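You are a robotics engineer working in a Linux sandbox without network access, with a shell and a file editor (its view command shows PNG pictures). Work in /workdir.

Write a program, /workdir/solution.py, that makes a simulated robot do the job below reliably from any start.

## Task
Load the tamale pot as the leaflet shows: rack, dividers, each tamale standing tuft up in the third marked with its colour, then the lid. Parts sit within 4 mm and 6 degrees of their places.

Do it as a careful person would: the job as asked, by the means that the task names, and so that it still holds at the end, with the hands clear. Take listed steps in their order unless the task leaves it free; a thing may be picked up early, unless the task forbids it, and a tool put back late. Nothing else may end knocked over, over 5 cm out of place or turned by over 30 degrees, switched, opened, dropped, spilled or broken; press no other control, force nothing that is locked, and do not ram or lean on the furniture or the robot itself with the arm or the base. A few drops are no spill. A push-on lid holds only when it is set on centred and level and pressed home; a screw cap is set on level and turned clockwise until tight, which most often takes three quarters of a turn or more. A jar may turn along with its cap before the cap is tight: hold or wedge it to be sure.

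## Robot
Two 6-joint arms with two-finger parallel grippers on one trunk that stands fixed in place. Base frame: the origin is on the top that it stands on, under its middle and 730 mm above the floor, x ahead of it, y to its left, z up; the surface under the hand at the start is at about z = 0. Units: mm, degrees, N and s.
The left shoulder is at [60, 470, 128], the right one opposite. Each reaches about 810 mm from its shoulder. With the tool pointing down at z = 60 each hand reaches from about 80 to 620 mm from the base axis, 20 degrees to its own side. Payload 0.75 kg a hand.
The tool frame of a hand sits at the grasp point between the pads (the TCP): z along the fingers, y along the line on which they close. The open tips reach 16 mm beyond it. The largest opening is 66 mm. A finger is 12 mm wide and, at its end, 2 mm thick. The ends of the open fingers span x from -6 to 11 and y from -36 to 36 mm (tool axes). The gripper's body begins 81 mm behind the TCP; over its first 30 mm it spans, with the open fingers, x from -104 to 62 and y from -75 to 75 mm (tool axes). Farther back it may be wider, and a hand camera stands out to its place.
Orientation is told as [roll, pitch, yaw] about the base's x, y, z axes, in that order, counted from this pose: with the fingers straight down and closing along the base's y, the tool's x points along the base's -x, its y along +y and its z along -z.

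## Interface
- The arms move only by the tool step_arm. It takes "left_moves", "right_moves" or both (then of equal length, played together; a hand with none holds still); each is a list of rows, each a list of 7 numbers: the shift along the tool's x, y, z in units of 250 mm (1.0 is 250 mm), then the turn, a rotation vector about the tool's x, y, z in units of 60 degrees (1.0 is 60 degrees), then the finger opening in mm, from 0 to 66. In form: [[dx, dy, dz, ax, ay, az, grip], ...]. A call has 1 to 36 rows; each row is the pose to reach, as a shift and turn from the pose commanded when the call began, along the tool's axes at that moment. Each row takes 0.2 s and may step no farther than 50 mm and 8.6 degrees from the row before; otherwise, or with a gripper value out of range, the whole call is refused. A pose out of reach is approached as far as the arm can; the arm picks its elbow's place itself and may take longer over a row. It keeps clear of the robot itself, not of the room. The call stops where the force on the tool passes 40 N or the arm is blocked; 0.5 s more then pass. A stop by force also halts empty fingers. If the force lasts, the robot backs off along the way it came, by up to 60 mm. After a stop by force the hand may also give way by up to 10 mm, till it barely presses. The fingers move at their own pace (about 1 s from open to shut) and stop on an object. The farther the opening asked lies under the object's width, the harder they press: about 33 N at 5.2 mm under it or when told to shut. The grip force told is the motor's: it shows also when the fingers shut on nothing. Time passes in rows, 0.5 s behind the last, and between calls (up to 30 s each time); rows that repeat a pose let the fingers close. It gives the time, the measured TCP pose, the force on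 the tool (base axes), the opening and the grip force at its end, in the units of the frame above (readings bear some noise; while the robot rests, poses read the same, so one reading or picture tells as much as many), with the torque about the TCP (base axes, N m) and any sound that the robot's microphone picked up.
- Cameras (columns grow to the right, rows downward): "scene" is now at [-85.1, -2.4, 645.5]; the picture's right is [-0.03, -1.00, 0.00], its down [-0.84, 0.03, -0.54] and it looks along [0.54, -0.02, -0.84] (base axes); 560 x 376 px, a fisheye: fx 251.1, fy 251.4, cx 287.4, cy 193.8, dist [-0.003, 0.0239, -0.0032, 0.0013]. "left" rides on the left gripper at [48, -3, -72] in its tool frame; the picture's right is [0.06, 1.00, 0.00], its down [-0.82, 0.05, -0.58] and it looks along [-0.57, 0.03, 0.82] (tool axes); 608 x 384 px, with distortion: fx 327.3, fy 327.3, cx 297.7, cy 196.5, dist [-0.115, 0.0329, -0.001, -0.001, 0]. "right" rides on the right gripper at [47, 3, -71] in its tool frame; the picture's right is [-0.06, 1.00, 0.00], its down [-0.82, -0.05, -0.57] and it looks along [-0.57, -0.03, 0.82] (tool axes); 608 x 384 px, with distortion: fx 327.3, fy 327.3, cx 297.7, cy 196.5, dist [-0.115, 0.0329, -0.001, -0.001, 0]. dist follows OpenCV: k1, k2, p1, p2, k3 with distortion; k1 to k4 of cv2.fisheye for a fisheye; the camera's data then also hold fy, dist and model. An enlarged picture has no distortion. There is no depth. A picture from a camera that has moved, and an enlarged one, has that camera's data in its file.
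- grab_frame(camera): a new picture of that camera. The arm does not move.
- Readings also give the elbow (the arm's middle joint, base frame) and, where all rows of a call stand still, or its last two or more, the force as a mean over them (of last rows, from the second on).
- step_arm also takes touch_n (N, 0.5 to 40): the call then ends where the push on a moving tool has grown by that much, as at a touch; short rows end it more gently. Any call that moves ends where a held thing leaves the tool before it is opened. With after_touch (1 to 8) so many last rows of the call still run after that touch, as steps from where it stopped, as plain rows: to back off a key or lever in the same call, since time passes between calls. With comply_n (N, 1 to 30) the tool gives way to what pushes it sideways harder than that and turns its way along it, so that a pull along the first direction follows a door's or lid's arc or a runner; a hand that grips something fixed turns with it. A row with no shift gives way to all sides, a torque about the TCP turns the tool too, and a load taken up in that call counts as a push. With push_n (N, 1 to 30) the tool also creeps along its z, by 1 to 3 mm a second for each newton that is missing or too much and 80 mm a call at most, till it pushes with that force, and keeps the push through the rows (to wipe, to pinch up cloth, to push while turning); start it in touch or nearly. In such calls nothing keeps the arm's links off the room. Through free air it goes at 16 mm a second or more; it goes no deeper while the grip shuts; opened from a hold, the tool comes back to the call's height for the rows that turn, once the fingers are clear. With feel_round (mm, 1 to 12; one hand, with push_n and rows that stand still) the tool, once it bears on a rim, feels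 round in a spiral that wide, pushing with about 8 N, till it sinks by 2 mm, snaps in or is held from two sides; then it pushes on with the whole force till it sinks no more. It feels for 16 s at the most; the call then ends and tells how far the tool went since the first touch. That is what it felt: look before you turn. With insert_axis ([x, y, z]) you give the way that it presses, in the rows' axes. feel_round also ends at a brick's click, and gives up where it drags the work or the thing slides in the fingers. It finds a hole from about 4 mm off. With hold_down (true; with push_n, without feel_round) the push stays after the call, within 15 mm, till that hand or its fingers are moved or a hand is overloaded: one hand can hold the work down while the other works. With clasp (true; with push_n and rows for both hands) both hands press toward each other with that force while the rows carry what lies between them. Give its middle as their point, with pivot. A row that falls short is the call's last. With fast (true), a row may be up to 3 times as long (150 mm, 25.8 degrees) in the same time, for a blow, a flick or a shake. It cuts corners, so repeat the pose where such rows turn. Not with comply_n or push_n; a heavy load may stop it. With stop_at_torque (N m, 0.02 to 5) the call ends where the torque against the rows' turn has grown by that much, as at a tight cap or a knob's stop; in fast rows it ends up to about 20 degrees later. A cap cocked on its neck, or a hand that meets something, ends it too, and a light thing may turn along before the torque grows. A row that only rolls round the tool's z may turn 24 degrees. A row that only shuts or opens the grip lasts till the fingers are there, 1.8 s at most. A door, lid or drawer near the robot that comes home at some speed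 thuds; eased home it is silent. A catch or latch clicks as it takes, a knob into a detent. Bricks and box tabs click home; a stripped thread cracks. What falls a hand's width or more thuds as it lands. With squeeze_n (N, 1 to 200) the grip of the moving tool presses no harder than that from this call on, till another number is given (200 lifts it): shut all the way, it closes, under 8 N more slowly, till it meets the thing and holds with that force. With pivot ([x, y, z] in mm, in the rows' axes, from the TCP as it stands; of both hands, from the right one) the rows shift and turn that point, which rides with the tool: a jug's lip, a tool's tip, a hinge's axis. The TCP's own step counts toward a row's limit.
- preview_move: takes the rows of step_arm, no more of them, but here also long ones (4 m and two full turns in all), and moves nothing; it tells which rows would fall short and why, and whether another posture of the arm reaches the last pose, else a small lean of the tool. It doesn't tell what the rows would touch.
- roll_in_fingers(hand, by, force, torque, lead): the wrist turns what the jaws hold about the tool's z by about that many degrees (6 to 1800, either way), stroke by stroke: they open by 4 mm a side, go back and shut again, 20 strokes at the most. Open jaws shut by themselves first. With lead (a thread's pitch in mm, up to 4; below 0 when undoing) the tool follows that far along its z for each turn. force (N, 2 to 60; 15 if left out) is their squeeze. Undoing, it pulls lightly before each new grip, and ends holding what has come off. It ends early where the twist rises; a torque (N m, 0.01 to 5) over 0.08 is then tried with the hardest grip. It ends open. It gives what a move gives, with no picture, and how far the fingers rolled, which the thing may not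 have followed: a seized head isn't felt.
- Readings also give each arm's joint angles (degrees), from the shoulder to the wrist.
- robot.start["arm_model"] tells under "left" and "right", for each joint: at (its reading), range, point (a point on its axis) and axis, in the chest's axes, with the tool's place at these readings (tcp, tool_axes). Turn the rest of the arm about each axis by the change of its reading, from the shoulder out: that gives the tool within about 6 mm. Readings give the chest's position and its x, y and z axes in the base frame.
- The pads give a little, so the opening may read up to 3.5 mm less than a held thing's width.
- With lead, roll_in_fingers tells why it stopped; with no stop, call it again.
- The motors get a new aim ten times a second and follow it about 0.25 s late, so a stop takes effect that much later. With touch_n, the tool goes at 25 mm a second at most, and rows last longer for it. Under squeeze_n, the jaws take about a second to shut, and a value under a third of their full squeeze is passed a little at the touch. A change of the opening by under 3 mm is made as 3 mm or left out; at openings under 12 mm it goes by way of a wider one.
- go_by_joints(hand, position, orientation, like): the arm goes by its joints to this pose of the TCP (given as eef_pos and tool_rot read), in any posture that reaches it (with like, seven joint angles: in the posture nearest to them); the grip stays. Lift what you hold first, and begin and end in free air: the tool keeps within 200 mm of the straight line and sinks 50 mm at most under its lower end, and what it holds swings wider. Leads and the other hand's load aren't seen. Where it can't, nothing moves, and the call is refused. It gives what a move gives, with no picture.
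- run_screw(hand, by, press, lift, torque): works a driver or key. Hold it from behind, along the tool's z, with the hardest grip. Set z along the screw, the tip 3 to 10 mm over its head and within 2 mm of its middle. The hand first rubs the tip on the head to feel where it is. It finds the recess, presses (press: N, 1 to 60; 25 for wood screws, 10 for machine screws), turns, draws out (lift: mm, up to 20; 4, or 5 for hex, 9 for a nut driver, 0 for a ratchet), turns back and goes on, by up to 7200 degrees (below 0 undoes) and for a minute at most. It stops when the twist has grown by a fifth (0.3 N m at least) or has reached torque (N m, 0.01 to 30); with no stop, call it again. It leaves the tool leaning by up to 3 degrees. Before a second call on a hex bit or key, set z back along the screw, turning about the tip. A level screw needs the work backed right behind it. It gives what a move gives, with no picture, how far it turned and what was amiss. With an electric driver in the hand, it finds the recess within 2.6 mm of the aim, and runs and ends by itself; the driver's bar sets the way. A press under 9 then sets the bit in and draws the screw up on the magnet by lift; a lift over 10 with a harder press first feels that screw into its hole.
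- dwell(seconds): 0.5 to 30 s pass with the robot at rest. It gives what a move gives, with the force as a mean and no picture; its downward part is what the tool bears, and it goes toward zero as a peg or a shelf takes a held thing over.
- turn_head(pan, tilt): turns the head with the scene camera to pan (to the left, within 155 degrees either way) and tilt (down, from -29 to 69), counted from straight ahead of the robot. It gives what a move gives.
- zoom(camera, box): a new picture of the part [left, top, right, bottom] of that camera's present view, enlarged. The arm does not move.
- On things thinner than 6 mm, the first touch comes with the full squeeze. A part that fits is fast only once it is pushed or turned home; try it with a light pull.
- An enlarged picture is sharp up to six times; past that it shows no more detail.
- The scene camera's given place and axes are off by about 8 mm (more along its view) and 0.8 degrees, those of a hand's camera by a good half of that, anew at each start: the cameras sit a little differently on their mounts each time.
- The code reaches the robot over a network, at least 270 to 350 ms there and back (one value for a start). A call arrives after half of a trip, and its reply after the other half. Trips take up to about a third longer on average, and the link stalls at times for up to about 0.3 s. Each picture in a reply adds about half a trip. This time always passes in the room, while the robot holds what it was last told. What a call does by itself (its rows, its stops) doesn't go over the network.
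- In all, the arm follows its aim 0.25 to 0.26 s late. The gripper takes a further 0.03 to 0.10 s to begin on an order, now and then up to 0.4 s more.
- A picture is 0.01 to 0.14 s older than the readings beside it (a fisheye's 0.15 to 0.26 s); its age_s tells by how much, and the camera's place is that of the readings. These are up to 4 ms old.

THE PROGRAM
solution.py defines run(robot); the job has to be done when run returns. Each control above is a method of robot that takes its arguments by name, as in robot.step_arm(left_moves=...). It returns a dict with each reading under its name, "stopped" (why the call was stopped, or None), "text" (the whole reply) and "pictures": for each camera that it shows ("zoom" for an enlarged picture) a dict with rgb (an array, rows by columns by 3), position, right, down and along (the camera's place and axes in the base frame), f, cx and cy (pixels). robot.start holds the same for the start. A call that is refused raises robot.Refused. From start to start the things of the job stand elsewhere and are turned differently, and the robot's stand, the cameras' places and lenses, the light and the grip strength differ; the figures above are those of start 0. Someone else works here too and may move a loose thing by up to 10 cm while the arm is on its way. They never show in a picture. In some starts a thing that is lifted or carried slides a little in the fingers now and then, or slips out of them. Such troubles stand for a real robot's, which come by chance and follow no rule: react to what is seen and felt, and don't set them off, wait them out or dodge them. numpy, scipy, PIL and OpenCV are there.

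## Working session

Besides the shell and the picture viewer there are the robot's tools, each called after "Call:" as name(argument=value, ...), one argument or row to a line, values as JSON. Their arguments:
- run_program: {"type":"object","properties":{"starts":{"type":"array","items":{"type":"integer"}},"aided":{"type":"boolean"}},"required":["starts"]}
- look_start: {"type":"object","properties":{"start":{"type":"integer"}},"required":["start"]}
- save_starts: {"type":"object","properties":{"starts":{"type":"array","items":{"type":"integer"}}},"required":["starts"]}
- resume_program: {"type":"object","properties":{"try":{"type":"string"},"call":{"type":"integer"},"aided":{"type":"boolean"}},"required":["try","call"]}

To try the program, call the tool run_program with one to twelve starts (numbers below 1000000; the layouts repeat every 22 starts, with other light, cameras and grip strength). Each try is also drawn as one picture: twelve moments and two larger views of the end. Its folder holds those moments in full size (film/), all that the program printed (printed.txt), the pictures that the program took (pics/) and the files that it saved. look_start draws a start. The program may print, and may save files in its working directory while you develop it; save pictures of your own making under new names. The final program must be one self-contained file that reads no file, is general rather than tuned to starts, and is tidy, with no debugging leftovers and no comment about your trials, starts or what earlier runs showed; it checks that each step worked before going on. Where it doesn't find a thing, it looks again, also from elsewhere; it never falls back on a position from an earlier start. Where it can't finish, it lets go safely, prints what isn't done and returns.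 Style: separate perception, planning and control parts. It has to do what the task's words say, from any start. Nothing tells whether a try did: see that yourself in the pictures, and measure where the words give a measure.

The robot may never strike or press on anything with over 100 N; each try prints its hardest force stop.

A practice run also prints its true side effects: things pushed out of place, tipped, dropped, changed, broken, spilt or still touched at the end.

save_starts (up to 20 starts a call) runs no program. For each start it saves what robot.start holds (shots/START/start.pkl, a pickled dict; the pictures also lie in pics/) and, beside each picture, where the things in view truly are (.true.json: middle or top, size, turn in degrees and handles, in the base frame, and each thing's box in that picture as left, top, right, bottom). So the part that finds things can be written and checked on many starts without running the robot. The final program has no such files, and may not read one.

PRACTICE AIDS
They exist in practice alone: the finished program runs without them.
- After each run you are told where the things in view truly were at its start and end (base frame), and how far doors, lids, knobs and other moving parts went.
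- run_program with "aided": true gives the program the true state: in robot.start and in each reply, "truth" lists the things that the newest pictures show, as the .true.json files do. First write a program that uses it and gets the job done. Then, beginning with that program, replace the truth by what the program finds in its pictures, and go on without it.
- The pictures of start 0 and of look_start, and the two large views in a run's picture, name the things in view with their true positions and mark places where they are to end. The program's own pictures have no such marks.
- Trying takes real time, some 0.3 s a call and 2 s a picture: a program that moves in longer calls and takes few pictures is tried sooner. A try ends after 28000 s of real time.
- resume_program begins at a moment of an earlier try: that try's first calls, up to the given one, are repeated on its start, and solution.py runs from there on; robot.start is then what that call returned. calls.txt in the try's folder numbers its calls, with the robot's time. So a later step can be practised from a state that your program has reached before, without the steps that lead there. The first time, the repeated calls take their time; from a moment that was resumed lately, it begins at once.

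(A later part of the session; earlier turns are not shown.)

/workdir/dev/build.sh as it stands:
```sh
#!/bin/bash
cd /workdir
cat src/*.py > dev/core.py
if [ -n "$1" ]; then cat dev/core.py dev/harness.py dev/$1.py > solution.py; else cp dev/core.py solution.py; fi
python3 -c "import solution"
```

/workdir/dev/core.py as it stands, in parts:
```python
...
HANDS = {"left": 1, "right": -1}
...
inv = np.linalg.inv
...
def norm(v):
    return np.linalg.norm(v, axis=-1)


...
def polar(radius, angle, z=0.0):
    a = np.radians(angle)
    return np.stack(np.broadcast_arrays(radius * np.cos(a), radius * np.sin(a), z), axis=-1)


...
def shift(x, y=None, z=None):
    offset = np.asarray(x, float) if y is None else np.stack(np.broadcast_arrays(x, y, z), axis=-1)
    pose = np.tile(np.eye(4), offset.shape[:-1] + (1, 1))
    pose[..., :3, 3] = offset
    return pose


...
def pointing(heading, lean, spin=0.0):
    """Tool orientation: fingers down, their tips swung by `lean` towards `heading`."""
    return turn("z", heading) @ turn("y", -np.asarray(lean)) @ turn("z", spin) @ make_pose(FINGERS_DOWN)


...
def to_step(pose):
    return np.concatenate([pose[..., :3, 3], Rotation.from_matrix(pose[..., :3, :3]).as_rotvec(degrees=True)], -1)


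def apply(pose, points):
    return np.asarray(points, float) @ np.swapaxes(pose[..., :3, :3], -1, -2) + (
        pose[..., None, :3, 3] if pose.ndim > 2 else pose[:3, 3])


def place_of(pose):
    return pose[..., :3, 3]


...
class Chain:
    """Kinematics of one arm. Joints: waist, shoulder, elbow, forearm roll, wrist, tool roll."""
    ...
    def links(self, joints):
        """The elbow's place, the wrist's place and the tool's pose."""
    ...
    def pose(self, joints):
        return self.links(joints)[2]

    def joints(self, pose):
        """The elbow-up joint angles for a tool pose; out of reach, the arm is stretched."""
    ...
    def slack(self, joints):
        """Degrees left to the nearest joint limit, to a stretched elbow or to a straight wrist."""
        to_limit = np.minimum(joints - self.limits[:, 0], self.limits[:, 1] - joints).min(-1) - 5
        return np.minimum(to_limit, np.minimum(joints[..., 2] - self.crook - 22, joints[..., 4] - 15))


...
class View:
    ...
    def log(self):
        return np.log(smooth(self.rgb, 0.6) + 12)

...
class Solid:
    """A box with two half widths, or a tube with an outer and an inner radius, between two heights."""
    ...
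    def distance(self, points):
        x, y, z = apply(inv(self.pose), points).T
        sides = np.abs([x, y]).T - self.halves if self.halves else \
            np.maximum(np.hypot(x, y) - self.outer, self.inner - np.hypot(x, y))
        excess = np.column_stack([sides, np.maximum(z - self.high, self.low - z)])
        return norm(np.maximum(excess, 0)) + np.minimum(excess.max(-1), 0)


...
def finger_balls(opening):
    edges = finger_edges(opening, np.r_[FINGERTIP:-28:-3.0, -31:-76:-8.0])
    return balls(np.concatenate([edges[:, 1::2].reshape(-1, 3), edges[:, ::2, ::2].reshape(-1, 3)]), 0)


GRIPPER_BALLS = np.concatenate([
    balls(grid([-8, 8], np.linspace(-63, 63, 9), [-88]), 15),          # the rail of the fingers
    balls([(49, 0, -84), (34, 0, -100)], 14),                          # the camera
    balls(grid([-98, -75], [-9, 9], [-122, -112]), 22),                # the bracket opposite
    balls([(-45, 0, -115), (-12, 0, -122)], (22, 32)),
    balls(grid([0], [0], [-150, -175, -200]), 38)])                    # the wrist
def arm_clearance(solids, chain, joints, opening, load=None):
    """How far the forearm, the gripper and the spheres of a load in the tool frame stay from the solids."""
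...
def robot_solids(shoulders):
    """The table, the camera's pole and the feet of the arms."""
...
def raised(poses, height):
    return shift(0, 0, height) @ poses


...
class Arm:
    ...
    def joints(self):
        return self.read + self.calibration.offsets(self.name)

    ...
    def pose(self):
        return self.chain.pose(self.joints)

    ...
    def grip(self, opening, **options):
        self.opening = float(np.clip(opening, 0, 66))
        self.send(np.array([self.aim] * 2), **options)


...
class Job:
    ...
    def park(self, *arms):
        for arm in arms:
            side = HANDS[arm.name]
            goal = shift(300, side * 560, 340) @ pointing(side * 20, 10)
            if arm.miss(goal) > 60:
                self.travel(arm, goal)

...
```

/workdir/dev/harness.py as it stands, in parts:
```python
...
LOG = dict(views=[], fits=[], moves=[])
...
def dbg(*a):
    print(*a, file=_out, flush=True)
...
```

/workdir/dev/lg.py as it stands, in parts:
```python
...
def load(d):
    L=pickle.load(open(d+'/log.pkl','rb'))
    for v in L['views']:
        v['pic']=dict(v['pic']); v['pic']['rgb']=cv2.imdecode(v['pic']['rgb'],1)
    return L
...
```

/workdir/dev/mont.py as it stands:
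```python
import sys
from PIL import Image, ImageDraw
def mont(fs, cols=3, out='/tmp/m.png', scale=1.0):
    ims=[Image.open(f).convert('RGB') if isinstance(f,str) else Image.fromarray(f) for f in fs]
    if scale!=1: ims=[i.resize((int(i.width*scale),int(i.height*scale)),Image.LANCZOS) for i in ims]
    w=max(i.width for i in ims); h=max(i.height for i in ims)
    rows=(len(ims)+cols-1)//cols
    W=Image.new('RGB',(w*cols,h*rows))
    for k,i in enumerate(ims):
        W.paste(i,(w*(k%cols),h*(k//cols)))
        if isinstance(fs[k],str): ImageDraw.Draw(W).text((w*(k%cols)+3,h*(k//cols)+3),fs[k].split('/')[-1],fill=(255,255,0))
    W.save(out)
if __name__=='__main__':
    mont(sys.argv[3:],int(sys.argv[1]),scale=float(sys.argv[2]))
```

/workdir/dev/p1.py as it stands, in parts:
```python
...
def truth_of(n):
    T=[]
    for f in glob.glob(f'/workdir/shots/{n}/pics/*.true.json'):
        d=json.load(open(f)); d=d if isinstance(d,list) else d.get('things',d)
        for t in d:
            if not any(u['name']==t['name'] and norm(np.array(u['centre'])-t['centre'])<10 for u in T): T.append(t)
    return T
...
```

View /workdir/runs/013_start0/pics/008_zoom.png

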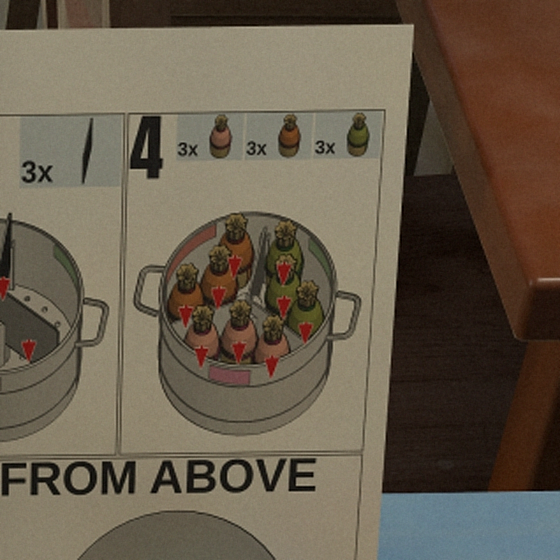

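```bash
cd /workdir/dev && export OMP_NUM_THREADS=1 && (ls /tmp/pv.pkl || python3 t23.py) && cat > t24.py <<'E'
from lg import *
import re
PV=pickle.load(open('/tmp/pv.pkl','rb'))
rows=[]
for h,ch,q,t in PV:
    if 'joint 6' in t: continue
    bad='body' in t
    if not bad and 'every row' not in t: continue
    last=bool(re.search(r'row 16[^;]*',t))
    e,w,T=ch.links(q); sh=ch.shoulder*[1,1,0]
    rows.append((h,ch,q,T,w,bad,t))
print(len(rows),sum(r[5] for r in rows))
print([r[6] for r in rows if r[5]][:3])
sol=robot_solids([np.array([60,470,128]),np.array([60,-470,128])])
G=[]
for h,ch,q,T,w,bad,t in rows:
    f=finger_balls(66); 
    g=[]
    for grp in (f,GRIPPER_BALLS):
        P=apply(T,grp[:,:3])
        g+= [min((s.distance(P)-grp[:,3]).min() for s in sol[1:3]), min((s.distance(P)-grp[:,3]).min() for s in sol[3:])]
    G.append(g)
G=np.array(G); B=np.array([r[5] for r in rows])
for k,name in enumerate(('f pole','f base','g pole','g base')):
    print(name,'bad',np.percentile(G[B,k],[0,10,25,50,75,90,100]),'ok',np.percentile(G[~B,k],[0,1,5,10,25,50]))
m=G.min(1); print('bad',np.percentile(m[B],[0,10,25,50,75,90,95,99,100]),'ok',np.percentile(m[~B],[0,1,5,10,25,50]))
img=np.full((700,1400,3),255,np.uint8)
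for (h,ch,q,T,w,bad,t) in rows:
    for k,p in enumerate((place_of(T),w)):
        cv2.circle(img,(int(k*700+50+abs(p[1])*0.9),int(450-p[0]*0.9)),2,(0,0,255) if bad else (0,160,0),-1)
cv2.imwrite('/tmp/m.png',img)
pickle.dump((rows,G,B),open('/tmp/g.pkl','wb'))
E
python3 t24.py
```

```text
/tmp/pv.pkl
2003 269
["right hand would fall short: row 16 (row 16: the arm would meet the robot's body; short by 12.0 mm and 0.0 degrees; no clear posture reaches the last pose from here; it does with the tool turned by [1.0, 13.0, -8.0] degrees about the base axes)", "right hand would fall short: row 14, 15, 16 (row 14: the arm would meet the robot's body; short by 13.0 mm and 0.0 degrees; no clear posture reaches the last pose from here)", "right hand would fall short: row 13, 14, 15, 16 (row 13: the arm would meet the robot's body; short by 11.0 mm and 0.0 degrees; no clear posture reaches the last pose from here)"]
f pole bad [ -3.04 218.63 254.21 307.96 386.42 437.19 507.25] ok [ -2.33  14.97  41.47  72.98 158.36 259.93]
f base bad [ -6.91   0.61   7.96  17.36  28.97  39.68 304.18] ok [ -6.12   6.94  29.14  42.61  70.82 116.22]
g pole bad [ -2.86 188.69 223.06 282.22 381.21 427.28 541.  ] ok [ -4.44   5.04  26.14  50.65 131.24 235.79]
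g base bad [ -4.92   0.19   7.26  24.21  38.83  60.97 275.71] ok [ -4.6    1.16  23.22  37.49  68.97 118.44]
bad [ -6.91  -2.11   1.84  10.71  20.88  30.53  35.73  50.94 122.67] ok [-6.12 -1.74  8.69 19.98 42.51 76.26]
```

View /tmp/m.png

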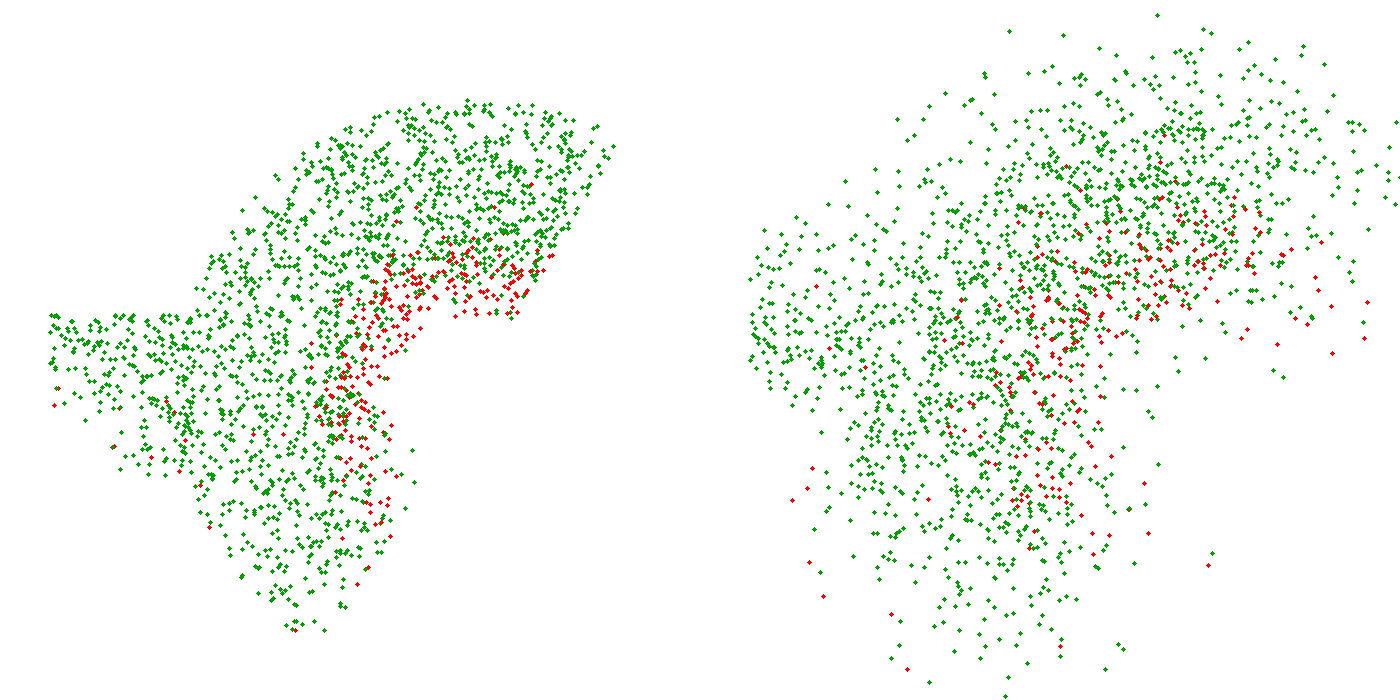

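```bash
cd /workdir/dev && export OMP_NUM_THREADS=1 && cat > t25.py <<'E'
from lg import *
from scipy.optimize import minimize
rows,G,B=pickle.load(open('/tmp/g.pkl','rb'))
keep=(G[:,[1,3]].min(1)<90)&(G[:,[0,2]].min(1)>40)
rows=[r for r,k in zip(rows,keep) if k]; Bk=B[keep]
S=np.concatenate([finger_balls(66)[::3],GRIPPER_BALLS]); nf=len(finger_balls(66)[::3])
P=np.array([(apply(T,S[:,:3])-ch.shoulder*[1,1,0])*[1,HANDS[h],1] for h,ch,q,T,w,bad,t in rows])
print(len(P),Bk.sum())
def gap(p,kind):
    if kind=='cyl': s=[Solid(shift(p[2],0,0),0,p[1],outer=p[0])]
    if kind=='cyl2': s=[Solid(shift(p[2],0,0),0,p[1],outer=p[0]),Solid(np.eye(4),0,p[4],outer=p[3])]
    if kind=='box': s=[Solid(shift(p[2],0,0),0,p[1],(p[0],p[5])),Solid(np.eye(4),0,p[4],outer=p[3])]
    return np.min([x.distance(P.reshape(-1,3)).reshape(len(P),-1)-S[:,3] for x in s],0).min(1)
for kind,p0 in (('cyl',[100,170,0]),('cyl2',[110,80,0,80,200]),('box',[100,80,-10,80,200,100])):
    f=lambda p: np.logaddexp(0,np.where(Bk,1,-1)*gap(p,kind)/4).sum()
    r=minimize(f,p0,method='Powell',options=dict(xtol=0.02,ftol=0.002)); g=gap(r.x,kind)
    print(kind,r.x,r.fun,'missed',(Bk&(g>0)).sum(),'false',(~Bk&(g<0)).sum(),np.sort(g[Bk])[-12:],np.sort(g[~Bk])[:12])
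k=(G[:,[0,2]].min(1)<40); print(np.sort(G[k&B][:,[0,2]].min(1)),np.sort(G[k&~B][:,[0,2]].min(1)))
E
python3 t25.py
```

```text
980 257
cyl [117.16  82.47  -7.32] 121.97407711706248 missed 19 false 22 [ 3.23  3.35  4.19  4.95  4.98  5.86  7.1  10.68 14.13 17.45 22.74 39.61] [-6.23 -6.22 -4.65 -3.79 -3.74 -3.33 -3.21 -2.92 -2.91 -2.71 -1.94 -1.42]
cyl2 [ 117.31   82.21   -7.36 -415.34  200.  ] 122.01323200952827 missed 19 false 23 [ 3.11  3.23  4.36  4.84  4.86  5.74  7.36 10.61 14.24 17.27 22.55 39.52] [-6.36 -6.06 -4.62 -3.93 -3.48 -3.47 -3.33 -3.07 -3.07 -2.89 -1.68 -1.56]
box [107.73  82.56  -7.75 -49.75 200.   100.1 ] 183.09549555998962 missed 40 false 35 [ 7.87  8.    8.26  8.33  8.42  8.95  9.31 10.43 10.92 12.38 16.3  35.53] [-18.5  -15.57 -14.22 -13.91 -10.89 -10.28  -9.99  -9.43  -9.38  -8.75  -8.71  -7.13]
[-3.04 -2.86 -1.04 -0.7   0.3   0.33  2.73  3.76] [-4.44 -4.38 -4.31 -2.44 -2.33 -1.42 -1.27 -0.13  0.81  1.3   1.65  1.66  1.66  2.11  2.27  3.14  3.42  3.69  4.51  4.63  5.03  5.08  5.14  5.22  5.49  5.78  6.    6.    6.55  6.56  6.84  7.06  7.28
  7.3   7.32  7.54  8.08  8.3   8.31  8.7   8.87  9.33  9.54  9.7   9.71  9.81  9.97 10.16 10.38 10.47 10.54 10.58 10.77 11.01 11.02 11.05 11.51 12.05 12.59 12.59 12.64 12.77 12.85 12.93 13.56 13.58
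 13.6  14.43 14.59 15.01 15.06 15.22 15.52 16.19 16.84 18.03 18.14 18.46 18.66 19.1  19.36 19.6  19.64 20.23 20.5  20.67 21.17 21.42 21.55 22.12 22.13 22.58 24.29 24.35 25.04 25.2  25.67 25.84 26.1
 26.18 26.39 26.46 26.81 27.07 27.67 27.95 28.44 29.75 30.04 30.39 30.71 31.68 32.3  32.72 33.02 33.55 33.91 34.   34.22 34.33 34.39 34.54 34.56 34.76 35.09 35.2  35.2  35.25 35.48 35.54 35.79 35.8
 35.8  35.89 35.91 35.94 37.17 37.27 37.43 37.92 37.94 38.63 38.64 38.66 39.08 39.18 39.39]
```

```bash
cd /workdir/dev && export OMP_NUM_THREADS=1 && cat > t26.py <<'E'
from p1 import *
for n in range(22):
    T=truth_of(n); out=[]
    for t in T:
        if not any(k in t['name'] for k in ('tamale','rack')): continue
        c=np.array(t['centre']); d=min(norm(c[:2]-[53,s*470]) for s in (1,-1))
        if t['tilt']>10 or d<(200 if t['name'].endswith('tamale') else 290): out.append('%s(%d,%d) d%d %s'%(t['name'][:3],c[0],c[1],d,'L%d'%t['yaw'] if t['tilt']>45 else 'T%d'%t['tilt'] if t['tilt']>3 else ''))
    print(n,sum(t['name'].endswith('tamale') for t in T),'; '.join(out))
E
python3 t26.py; grep -n -A14 "202" ../runs/012_start1/debug.txt | grep -A14 TAKE | cut -c1-200 | head -40
```

```text
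0 9 ste(200,234) d278 T5; gre(313,-466) d260 L-179; gre(76,-336) d135 L90
1 9 gre(85,-97) d374 L-89; gre(202,-473) d149 L0; pin(599,-337) d561 L94
2 9 
3 9 ste(198,280) d239 T5; gre(79,-55) d415 L89
4 9 ste(198,292) d229 T5; gre(202,-378) d175 ; pin(84,-191) d280 L-92
5 9 ste(181,281) d228 T5; gre(230,-467) d177 L-179
6 9 ste(177,282) d225 T4; red(73,-274) d197 L90; pin(199,-354) d186 
7 9 gre(118,-307) d175 ; red(265,-468) d212 L-180; pin(82,70) d401 L-88
8 9 ste(165,263) d235 T5; gre(262,-473) d209 L5; red(528,-470) d475 L179; pin(172,-319) d192 
9 9 ste(227,270) d265 ; gre(54,-306) d164 ; gre(230,-474) d177 L4
10 9 gre(73,-138) d332 L-90
11 8 ste(177,242) d259 T5; red(74,-306) d165 ; red(450,-472) d397 L-2; pin(201,-380) d173 
12 9 ste(167,268) d231 T4; gre(72,-311) d160 L-88
13 9 gre(229,-466) d176 L179; red(593,-350) d553 L92
14 9 ste(218,244) d279 ; gre(262,-475) d209 L176
15 9 gre(71,-136) d334 L90; red(274,-476) d221 L0; pin(174,-324) d189 ; pin(203,-478) d150 L-5; pin(376,-476) d323 L-176
16 9 ste(162,276) d222 T5; gre(78,-118) d352 L-83; pin(191,-344) d186 
17 8 ste(162,248) d247 T4; red(215,-466) d162 L1; pin(423,-477) d370 L-179
18 9 ste(187,251) d256 T5; pin(187,-334) d190 
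19 9 pin(94,-297) d177 ; pin(287,-470) d234 L1
20 9 gre(79,-138) d333 L-91
21 9 ste(166,261) d237 T5; red(73,-251) d219 L-90; red(394,-467) d341 L-176; pin(207,-382) d177 
361-#413 677s TAKE green tamale right cost 8.1 lean 45 [ 199. -426.   19.] -> [ 430. -480.    0.]
362-#414 692s     travel right [ 199. -524.   73.] miss [  5.5 -39.9  43.9] w 62.6
363:#415 692s   fit56 take green tamale 91 0.99 d [ 4.9 -1.1 -3.4  0.3  0.7 -0. ] true [ 202. -473.   19.] err [-2.1  4.  -4.3] tilt 90.6/90
364-#416 696s     straight z 38 miss [  4.6 -40.5  42.2] [-2.6 -0.8  0.5] w 62.6 F [-0.1 -1.7  3.7]
365:#417 696s   fit57 take green tamale 91 0.99 d [ 0.  -0.6  0.1  0.1  0.9 -0. ] true [ 202. -473.   19.] err [-2.7  3.9 -4.4] tilt 91.5/90
366-   [call 418: right hand out of reach, approached as far as the arm can: row 12 (row 12: the arm would meet the robot's body; short by 3.0 mm and 0.0 degrees)]
367-#418 699s     straight z 18 miss [  7.1 -50.4  42.8] [-3.3 -1.5 -0.2] w 61.9 F [ 4.5 -7.5  6.8]
368-#419 702s     straight z 18 miss [  7.2 -49.8  44.4] [-3.3 -1.4 -0. ] w 61.9 F [ 5.7 -7.   6.2]
369-#420 705s     straight z 18 miss [  7.6 -48.1  45. ] [-3.3 -1.1 -0.1] w 61.9 F [ 4.5 -6.9  6.1]
370-#421 708s     straight z 18 miss [  8.2 -48.5  43.3] [-3.2 -1.4 -0.2] w 61.9 F [ 6.2 -6.7  7.7]
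371-#422 711s     straight z 18 miss [  8.  -47.9  43.8] [-3.4 -1.1  0.2] w 61.9 F [ 4.1 -6.6  6.6]
372-#423 716s   grip 0 {'squeeze_n': 6} width 0.0 force 0.2
373-#424 718s     straight z 95 miss [  7.9 -26.4  44.3] [-2.9 -1.1  6.1] w 0.0 F [-0.6 -0.2 -2.7]
374-#425 725s     travel right [ 429. -483.   89.] miss [  1.4 -39.   47.9] w 0.0
375:#427 725s   fit58 measure_load green tamale 18 0.13 d [-1.   0.2 -0.5  1.3 -1.9  0. ] true [ 202. -473.   19.] err [231.4 -43.  118.2] tilt 0.5/90
--
383-#444 738s TAKE green tamale right cost 8.2 lean 45 [ 199. -426.   19.] -> [ 430. -480.    0.]
384-#445 753s     travel right [ 199. -524.   73.] miss [  2.7 -41.1  45.5] w 62.9
385:#446 753s   fit59 take green tamale 89 0.97 d [ 4.8 -1.3 -3.2  0.3  0.5  0. ] true [ 202. -473.   19.] err [-2.4  3.9 -4.2] tilt 90.4/90
386-#447 757s     straight z 38 miss [  4.7 -44.8  44.1] [-2.8 -1.2  0.8] w 62.9 F [-0.6 -0.9  2.6]
387:#448 757s   fit60 take green tamale 88 0.97 d [ 0.4 -0.3 -0.3  0.1  1.4 -0. ] true [ 202. -473.   19.] err [-2.6  4.1 -4.6] tilt 91.8/90
388-#449 761s     straight z 18 miss [  8.1 -49.   43.9] [-3.5 -1.7  0.3] w 62.2 F [ 4.3 -6.1  6.3]
389-#450 764s     straight z 18 miss [  7.3 -48.9  45.8] [-3.2 -1.4  0.4] w 62.4 F [ 3.9 -6.3  5.7]
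390-#451 766s     straight z 18 miss [  8.  -48.6  44.9] [-3.1 -1.6  0.5] w 62.4 F [ 4.  -4.7  5.8]
391-#452 769s     straight z 18 miss [  8.4 -48.3  43.6] [-3.2 -1.4  0.2] w 62.2 F [ 4.2 -5.1  5.5]
392-#453 772s     straight z 18 miss [  8.1 -48.3  43.7] [-3.3 -1.5  0.3] w 62.2 F [ 3.8 -5.7  5.6]
393-#454 777s   grip 0 {'squeeze_n': 6} width 0.0 force 0.0
394-#455 780s     straight z 95 miss [  6.4 -27.5  44.3] [-3.5 -1.7  6.3] w 0.0 F [ 1.  -0.2 -3.3]
395-#456 786s     travel right [ 429. -483.   89.] miss [  4.4 -39.4  47.6] w 0.0
396:#458 786s   fit61 measure_load green tamale 20 0.16 d [ 5.4  2.2  1.4  0.5 -7.2  0. ] true [ 202. -473.   19.] err [233.5 -36.7 119.5] tilt 4.8/90
397-#459 790s     straight z 69 miss [  3.3 -39.8  45.4] [-2.3 -0.5  0.6] w 0.0 F [ 3.4 -2.1  0.9]
--
404-#475 800s TAKE green tamale right cost 8.2 lean 45 [ 199. -426.   19.] -> [ 430. -480.    0.]
405-#476 814s     travel right [ 199. -524.   73.] miss [  3.6 -42.4  45.4] w 63.4
406:#477 814s   fit62 take green tamale 87 0.97 d [ 4.9 -1.3 -3.6  0.3  0.9  0. ] true [ 202. -473.   19.] err [-2.4  4.3 -4.4] tilt 90.7/90
407-#478 818s     straight z 38 miss [  5.  -43.9  43. ] [-2.8 -1.3  0.7] w 63.4 F [ 1.3 -0.8  2.4]
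408:#479 818s   fit63 take green tamale 89 0.97 d [-0.  -0.3  0.4  0.1  0.8 -0. ] true [ 202. -473.   19.] err [-2.7  3.9 -4.4] tilt 91.5/90
409-#480 822s     straight z 18 miss [  8.4 -48.   45. ] [-3.3 -1.8 -0. ] w 62.6 F [ 4.  -6.5  6.6]
410-#481 825s     straight z 18 miss [  7.9 -48.5  45.4] [-3.5 -1.7  0.2] w 62.6 F [ 3.6 -5.5  7.3]
411-#482 828s     straight z 18 miss [  7.5 -49.9  44.5] [-3.6 -1.7 -0.1] w 62.6 F [ 5.5 -6.1  8. ]
```

```bash
cd /workdir && sed -n 325,362p runs/012_start1/debug.txt | cut -c1-220; sed -n 392,416p runs/012_start1/calls.txt | cut -c1-260
```

```text
#370 610s     straight z 261 miss [0.2 0.4 1.9] [ 0.3 -0.6  0. ] w 19.2 F [-1.7 -2.9 -2.2]
#371 611s     straight z 261 miss [0.2 1.4 0.7] [ 0.6  0.  -0.2] w 19.2 F [-1.6 -1.6 -0.2]
#372 612s     straight z 261 miss [ 0.5 -0.6 -2.7] [-0.4  0.3 -0. ] w 19.2 F [-4.9 -8.1 -6.2]
#373 614s     straight z 261 miss [0.9 1.8 2.5] [ 0.6 -0.4 -0.1] w 19.2 F [ 0.4 -0.1 -4.8]
#374 615s     straight z 261 miss [-0.4 -0.3  1.6] [ 0.3 -0.2 -0. ] w 19.2 F [7.6 9.2 4.2]
#375 617s     straight z 208 miss [-0.1  1.1  2. ] [ 0.2 -0.   0.1] w 19.2 F [5.5 8.7 2.8]
#376 618s     straight z 208 miss [-0.5  0.7  0.3] [ 0.2 -0.   0. ] w 19.2 F [6.2 9.1 2.2]
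#377 620s     straight z 168 miss [-0.1  0.5 -0.7] [-0.  -0.1  0.1] w 19.2 F [0.8 0.1 1.1]
#378 622s     straight z 137 miss [-0.   0.5  1.4] [-0.1  0.1 -0.1] w 19.2 F [1.2 0.2 5.1]
#379 623s   grip 28 {} width 28.1 force 0.0
#380 625s     straight z 164 miss [-2.5 -1.1  0.1] [-0.3  0.2 -0.4] w 28.1 F [ 0.7  0.3 -3.2]
#381 627s     straight z 206 miss [-0.  -0.6  1.3] [ 0.  -0.1  0.2] w 46.1 F [ 0.3  1.  -3.7]
#382 627s   fit52 put green tamale 31 0.36 d [-0.6  0.  -1.6 -0.3  1.1  0. ] true [322. -68.  89.] err [ 0.4 -0.3 -3.1] tilt 1.2/0
#382 627s TAKE green tamale right cost 8.1 lean 45 [ 199. -426.   20.] -> [ 430. -480.    0.]
#383 634s     travel right [ 199. -524.   73.] miss [ 3.1 -3.7  1.5] w 62.9
#384 634s   fit53 take green tamale 89 0.97 d [ 4.5 -1.4 -2.7  0.3  1.   0. ] true [ 202. -473.   19.] err [-2.4  3.3 -4. ] tilt 91.0/90
   [call 385: right hand out of reach, approached as far as the arm can: row 3 (row 3: the arm would meet the robot's body; short by 7.0 mm and 0.0 degrees)]
#385 636s     straight z 38 miss [  6.5 -28.2  25.5] [-2.1 -1.  -0.3] w 62.2 F [ 5.5 -8.   7. ]
#386 636s   fit54 take green tamale 89 0.97 d [ 0.  -0.5 -0.2 -0.   0.5  0. ] true [ 202. -473.   19.] err [-2.9  3.6 -4. ] tilt 91.6/90
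   [call 387: right hand out of reach, approached as far as the arm can: row 7 (row 7: the arm would meet the robot's body; short by 6.0 mm and 0.0 degrees)]
#387 639s     straight z 19 miss [  9.5 -46.7  40.6] [-2.9 -1.4 -0.4] w 62.2 F [ 5.  -7.6  7.2]
#388 641s     straight z 19 miss [  9.6 -45.5  41.5] [-3.2 -1.2 -0.5] w 62.2 F [ 5.4 -8.6  7.2]
#389 644s     straight z 19 miss [  8.9 -47.   41.7] [-3.2 -1.3 -0.3] w 62.2 F [ 5.2 -7.5  7.3]
#390 646s     straight z 19 miss [  9.6 -46.8  40.2] [-3.1 -1.5 -0.4] w 62.2 F [ 5.9 -8.7  6.4]
#391 649s     straight z 19 miss [  9.2 -46.5  41.5] [-2.9 -1.2 -0.2] w 62.4 F [ 5.4 -6.   6.7]
#392 654s   grip 0 {'squeeze_n': 6} width 0.0 force 7.4
#393 657s     straight z 94 miss [  7.7 -27.3  41.4] [-2.7 -1.2  5.2] w 0.0 F [-0.6 -0.3 -4. ]
#394 663s     travel right [ 429. -483.   89.] miss [  3.9 -36.5  45.5] w 0.0
#396 663s   fit55 measure_load green tamale 17 0.14 d [ 3.6  2.3  2.3 -2.3 -3.1 -0. ] true [ 202. -473.   19.] err [232.6 -35.6 118.5] tilt 3.6/90
#397 668s     straight z 67 miss [  3.2 -35.5  45.9] [-2.3 -0.8  0.5] w 0.0 F [-0.2 -0.4  1.6]
#397 668s !! the green tamale is stuck 20 mm above its place
#398 669s   grip 12 {} width 12.0 force 0.1
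#399 672s     straight z 165 miss [  3.3 -34.2  48. ] [-2.1 -0.8  0. ] w 12.0 F [-4.4  4.8 -3. ]
#400 677s     travel right [ 300. -560.  340.] miss [ -7.7 -25.4  48.5] w 12.0
#400 677s survey begins
#413 677s survey lid [418 289  10]; green tamale [ 201 -422   19] lies; green tamale [134 -97  19] lies
#413 677s TAKE green tamale right cost 8.1 lean 45 [ 199. -426.   19.] -> [ 430. -480.    0.]
#414 692s     travel right [ 199. -524.   73.] miss [  5.5 -39.9  43.9] w 62.6
392 654.2 s step_arm
393 656.9 s step_arm
394 663.1 s step_arm
395 663.5 s zoom
396 664.1 s grab_frame
397 667.6 s step_arm
398 669.1 s step_arm
399 672.3 s step_arm
400 676.8 s step_arm
401 677.5 s zoom
402 678.1 s zoom
403 678.6 s zoom
404 679.1 s zoom
405 679.6 s zoom
406 680.0 s zoom
407 680.6 s zoom
408 681.1 s zoom
409 681.6 s zoom
410 682.1 s zoom
411 682.6 s zoom
412 683.2 s zoom
413 684.2 s zoom
414 691.6 s step_arm
415 691.9 s grab_frame
416 695.6 s step_arm
```

```bash
cd /workdir && cat > dev/e7.py <<'E'
import re
def work(robot):
    job=Job(robot); job.park(*job.arms.values())
    hand='right'; a=job.arms[hand]; ch=a.read_chain
    LOG['guard']=[]; base=ch.shoulder*[1,1,0]
    guard=[Solid(shift(base+[-7,0,0]),0,82,outer=117)]
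    def probe(az,z,R,grip,tag):
        rs=np.arange(300,60,-2.0); Ms=shift(base+polar(rs,az,z))@R; q=ch.joints(Ms)
        g=arm_clearance(guard,ch,q,grip if tag=='phys' else 66)
        k=max(np.argmax(g<0)-12,0) if (g<0).any() else 60
        for rep in range(3):
            idx=np.arange(k,min(k+30,len(rs)))
            if len(idx)<2 or ch.slack(q[idx[0]])<-4: return
            q0=ch.joints(a.aim); pre=ch.joints(raised(Ms[idx[0]],130))
            way=np.concatenate([ch.pose(np.linspace(q0,pre,5)[1:]),raised(Ms[idx[:1]],65),Ms[idx]])
            rows=[[*s,grip] for s in (to_step(inv(a.aim)@way)/np.repeat([250,60],3)).tolist()]
            try: t=robot._r.preview_move(**{hand+'_moves':rows})['text']
            except robot.Refused as e: dbg('refused',e); return
            m=re.search(r'\(row (\d+): ([^;]*)',t)
            if not m: k+=29; continue
            n=int(m.group(1))-6
            if n<=0 and k>0: k=max(k-25,0); continue
            if n>0:
                LOG['guard'].append((az,z,R,grip,tag,rs[idx[n]],m.group(2),q[idx[n]]))
                return rs[idx[n]] if 'body' in m.group(2) else -rs[idx[n]]
            return
    def sweep(grip,tag,azs,zs):
        for az in azs:
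            for spin in (0,90,-90):
                dbg(tag,grip,'az',az,'spin',spin,[probe(az,z,pointing(az,0,spin),grip,tag) for z in zs])
    sweep(66,'row',(0,20,45,65,85,105),(18,30,50,70,90,110,130))
    sweep(20,'row',(0,85),(18,50,90))
    a.grip(20)
    sweep(66,'phys66',(0,),(18,50,90))
    sweep(20,'phys',(0,45,85),(18,30,50,70,90,110))
    a.grip(48)
    rng=np.random.default_rng(1)
    for i in range(250):
        az=rng.uniform(-20,110); probe(az,rng.uniform(15,45),pointing(az+rng.uniform(0,360),rng.uniform(0,50),rng.choice([0,180])+rng.uniform(-30,30)),48,'phys')
E
dev/build.sh e7
```

```text
(no output)
```

Call:
run_program(
  starts=[0],
  aided=true,
)

```text
start 0: the program ran to its end; ended at 221 s after 615 calls; force stops 0; side effects: none; picture: runs/014_start0/film.png
truly, at the start (base frame, mm): steaming rack middle [200.0, 234.0, 61.0], turned -173.0 degrees; divider middle [447.0, -170.0, 58.0], turned 0.0 degrees; divider middle [447.0, -240.0, 58.0], turned 0.0 degrees; divider middle [447.0, -310.0, 58.0], turned 0.0 degrees; green tamale middle [313.0, -466.0, 19.0], turned -179.0 degrees; green tamale middle [76.0, -336.0, 20.0], turned 90.0 degrees; green tamale middle [309.0, -312.0, 59.0], turned -20.0 degrees; red tamale middle [122.0, -119.0, 50.0], turned -177.0 degrees; red tamale middle [477.0, -85.0, 59.0], turned 92.0 degrees; red tamale middle [474.0, -378.0, 59.0], turned 99.0 degrees; pink tamale middle [61.0, -251.0, 50.0], turned 36.0 degrees; pink tamale middle [263.0, -248.0, 59.0], turned -169.0 degrees; pink tamale middle [342.0, -242.0, 59.0], turned -74.0 degrees; tamale pot lid middle [485.0, 336.0, 31.0], turned 13.0 degrees; milk fudge middle [230.0, 701.0, 9.0], turned 176.0 degrees
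truly, at the end (base frame, mm): steaming rack middle [200.0, 234.0, 61.0], turned -173.0 degrees; divider middle [447.0, -170.0, 58.0], turned 0.0 degrees; divider middle [447.0, -240.0, 58.0], turned 0.0 degrees; divider middle [447.0, -310.0, 58.0], turned 0.0 degrees; green tamale middle [313.0, -466.0, 19.0], turned -179.0 degrees; green tamale middle [76.0, -336.0, 20.0], turned 90.0 degrees; green tamale middle [309.0, -312.0, 59.0], turned -20.0 degrees; red tamale middle [122.0, -119.0, 50.0], turned -177.0 degrees; red tamale middle [477.0, -85.0, 59.0], turned 92.0 degrees; red tamale middle [474.0, -378.0, 59.0], turned 99.0 degrees; pink tamale middle [61.0, -251.0, 50.0], turned 36.0 degrees; pink tamale middle [263.0, -248.0, 59.0], turned -169.0 degrees; pink tamale middle [342.0, -242.0, 59.0], turned -74.0 degrees; tamale pot lid middle [485.0, 336.0, 31.0], turned 13.0 degrees; milk fudge middle [230.0, 701.0, 9.0], turned 176.0 degrees; coconut bar middle [90.0, 691.0, 9.0], turned -175.0 degrees
```

```bash
cd /workdir && grep -v "travel\|grip" runs/014_start0/debug.txt | sed 's/np.float64//g; s/[()]//g; s/\.0//g' | cut -c1-150
```

```text
row 66 az 0 spin 0 [134, 134, 124, 120, 118, 68, None]
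row 66 az 0 spin 90 [168, 168, 164, 154, 144, 98, 88]
row 66 az 0 spin -90 [166, 166, 164, 154, 144, 98, 88]
row 66 az 20 spin 0 [134, 134, 124, 122, 120, 68, None]
row 66 az 20 spin 90 [172, 172, 168, 158, 150, 98, 88]
row 66 az 20 spin -90 [172, 172, 168, 160, 150, 98, 88]
row 66 az 45 spin 0 [134, 134, 124, 120, 118, 68, None]
row 66 az 45 spin 90 [174, 172, 168, 160, 150, 98, 88]
row 66 az 45 spin -90 [174, 172, 170, 160, 150, 98, 88]
row 66 az 65 spin 0 [132, 132, 124, 120, 116, 68, None]
row 66 az 65 spin 90 [168, 166, 164, 154, 144, 98, 88]
row 66 az 65 spin -90 [168, 166, 162, 154, 142, 100, 88]
row 66 az 85 spin 0 [134, 130, 122, 118, 116, 68, None]
row 66 az 85 spin 90 [None, None, None, None, None, None, None]
row 66 az 85 spin -90 [166, 166, 162, 154, 146, 100, 90]
row 66 az 105 spin 0 [136, 130, 122, 118, 116, 84, None]
row 66 az 105 spin 90 [None, None, None, None, None, None, None]
row 66 az 105 spin -90 [170, 170, 168, 160, 150, 98, 90]
row 20 az 0 spin 0 [134, 124, 118]
row 20 az 0 spin 90 [168, 164, 144]
row 20 az 0 spin -90 [166, 164, 144]
row 20 az 85 spin 0 [134, 122, 116]
row 20 az 85 spin 90 [None, None, None]
row 20 az 85 spin -90 [166, 162, 146]
phys66 66 az 0 spin 0 [136, 126, 118]
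phys66 66 az 0 spin 90 [144, 140, 122]
phys66 66 az 0 spin -90 [144, 140, 120]
phys 20 az 0 spin 0 [136, 136, 126, 122, 118, 72]
phys 20 az 0 spin 90 [144, 144, 140, 132, 122, 76]
phys 20 az 0 spin -90 [144, 144, 140, 130, 120, 76]
phys 20 az 45 spin 0 [140, 140, 130, 126, 124, 72]
phys 20 az 45 spin 90 [150, 148, 144, 136, 128, 74]
phys 20 az 45 spin -90 [150, 148, 146, 138, 128, 76]
phys 20 az 85 spin 0 [136, 132, 126, 120, 116, 72]
phys 20 az 85 spin 90 [None, None, None, None, None, None]
phys 20 az 85 spin -90 [142, 142, 140, 132, 122, 74]
#6 113s end
```

```bash
cd /workdir/dev && export OMP_NUM_THREADS=1 && cat > t27.py <<'E'
from lg import *
L=pickle.load(open('../runs/014_start0/log.pkl','rb')); s=L['start']; ch=Chain(s['arm_model']['right'],np.array(s['chest position'])); base=ch.shoulder*[1,1,0]
D=[g for g in L['guard'] if 'body' in g[6] and g[4]!='phys66' and not (g[4]=='row' and g[3]==20) and g[1]<100]
print(len(D),ch.limits,ch.upper,ch.fore,ch.tool)
def gaps(p):
    sol=[Solid(shift(base+[p[2],0,0]),0,p[1],outer=p[0])]
    return np.array([arm_clearance(sol,ch,g[7][None],g[3])[0] for g in D])
r=least_squares(lambda p:gaps(p),[112,82,0],loss='soft_l1',f_scale=2,diff_step=0.01); g=gaps(r.x); print(r.x,np.percentile(g,[0,1,5,25,50,75,95,99,100]))
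az=np.array([d[0] for d in D])
for a in range(-20,110,10): k=(az>=a)&(az<a+10); print(a,k.sum(),np.median(g[k]).round(1),np.percentile(g[k],[10,90]).round(1) if k.any() else '')
for i in np.argsort(-g)[:8]: print(g[i].round(1),np.round(D[i][0]),np.round(D[i][1]),D[i][5],D[i][7].round())
E
python3 t27.py 2>&1 | grep -v Warn
```

```text
319 [[-175.  175.]
 [-104.   70.]
 [   2.  178.]
 [-175.  175.]
 [-105.  126.]
 [-175.  175.]] 305.84157663731725 300.0136330235678 199.81971874667423
[108.95  84.96   0.82] [-13.36 -11.54  -7.7   -2.64  -0.12   2.32   4.57   6.55  18.45]
-20 20 0.4 [-6.   6.1]
-10 17 -2.5 [-5.3  1.5]
0 42 -1.3 [-4.  2.]
10 21 -0.8 [-5.6  3.8]
20 30 2.0 [-1.1  4.2]
30 17 1.3 [-1.9  3.2]
40 44 3.0 [-1.2  4.8]
50 11 0.9 [-3.7  2.6]
60 28 -1.2 [-9.2  2.8]
70 8 -2.9 [-9.3 -0.3]
80 38 -1.4 [-5.7  1.8]
90 15 0.5 [-2.3  2.6]
100 28 1.0 [-5.1  3.9]
18.5 18.0 38.0 162.0 [ 16. -32. 158.   2.  45. 168.]
7.5 -12.0 34.0 146.0 [-14. -31. 158.   1.  49.   6.]
7.1 -18.0 30.0 190.0 [ -14.  -27.  158.   -6.   35. -158.]
6.6 45 50 170.0 [ 45. -25. 151.   0.  54.  90.]
6.4 11.0 16.0 186.0 [ 52.   6. 148. -43.  65. 173.]
6.2 45 30 140.0 [ 45. -29. 158.   0.  51.   0.]
6.0 -15.0 18.0 198.0 [ -58.    6.  149.   48.   64. -169.]
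6.0 -16.0 16.0 188.0 [-43.  -7. 151.  33.  53.  62.]
```

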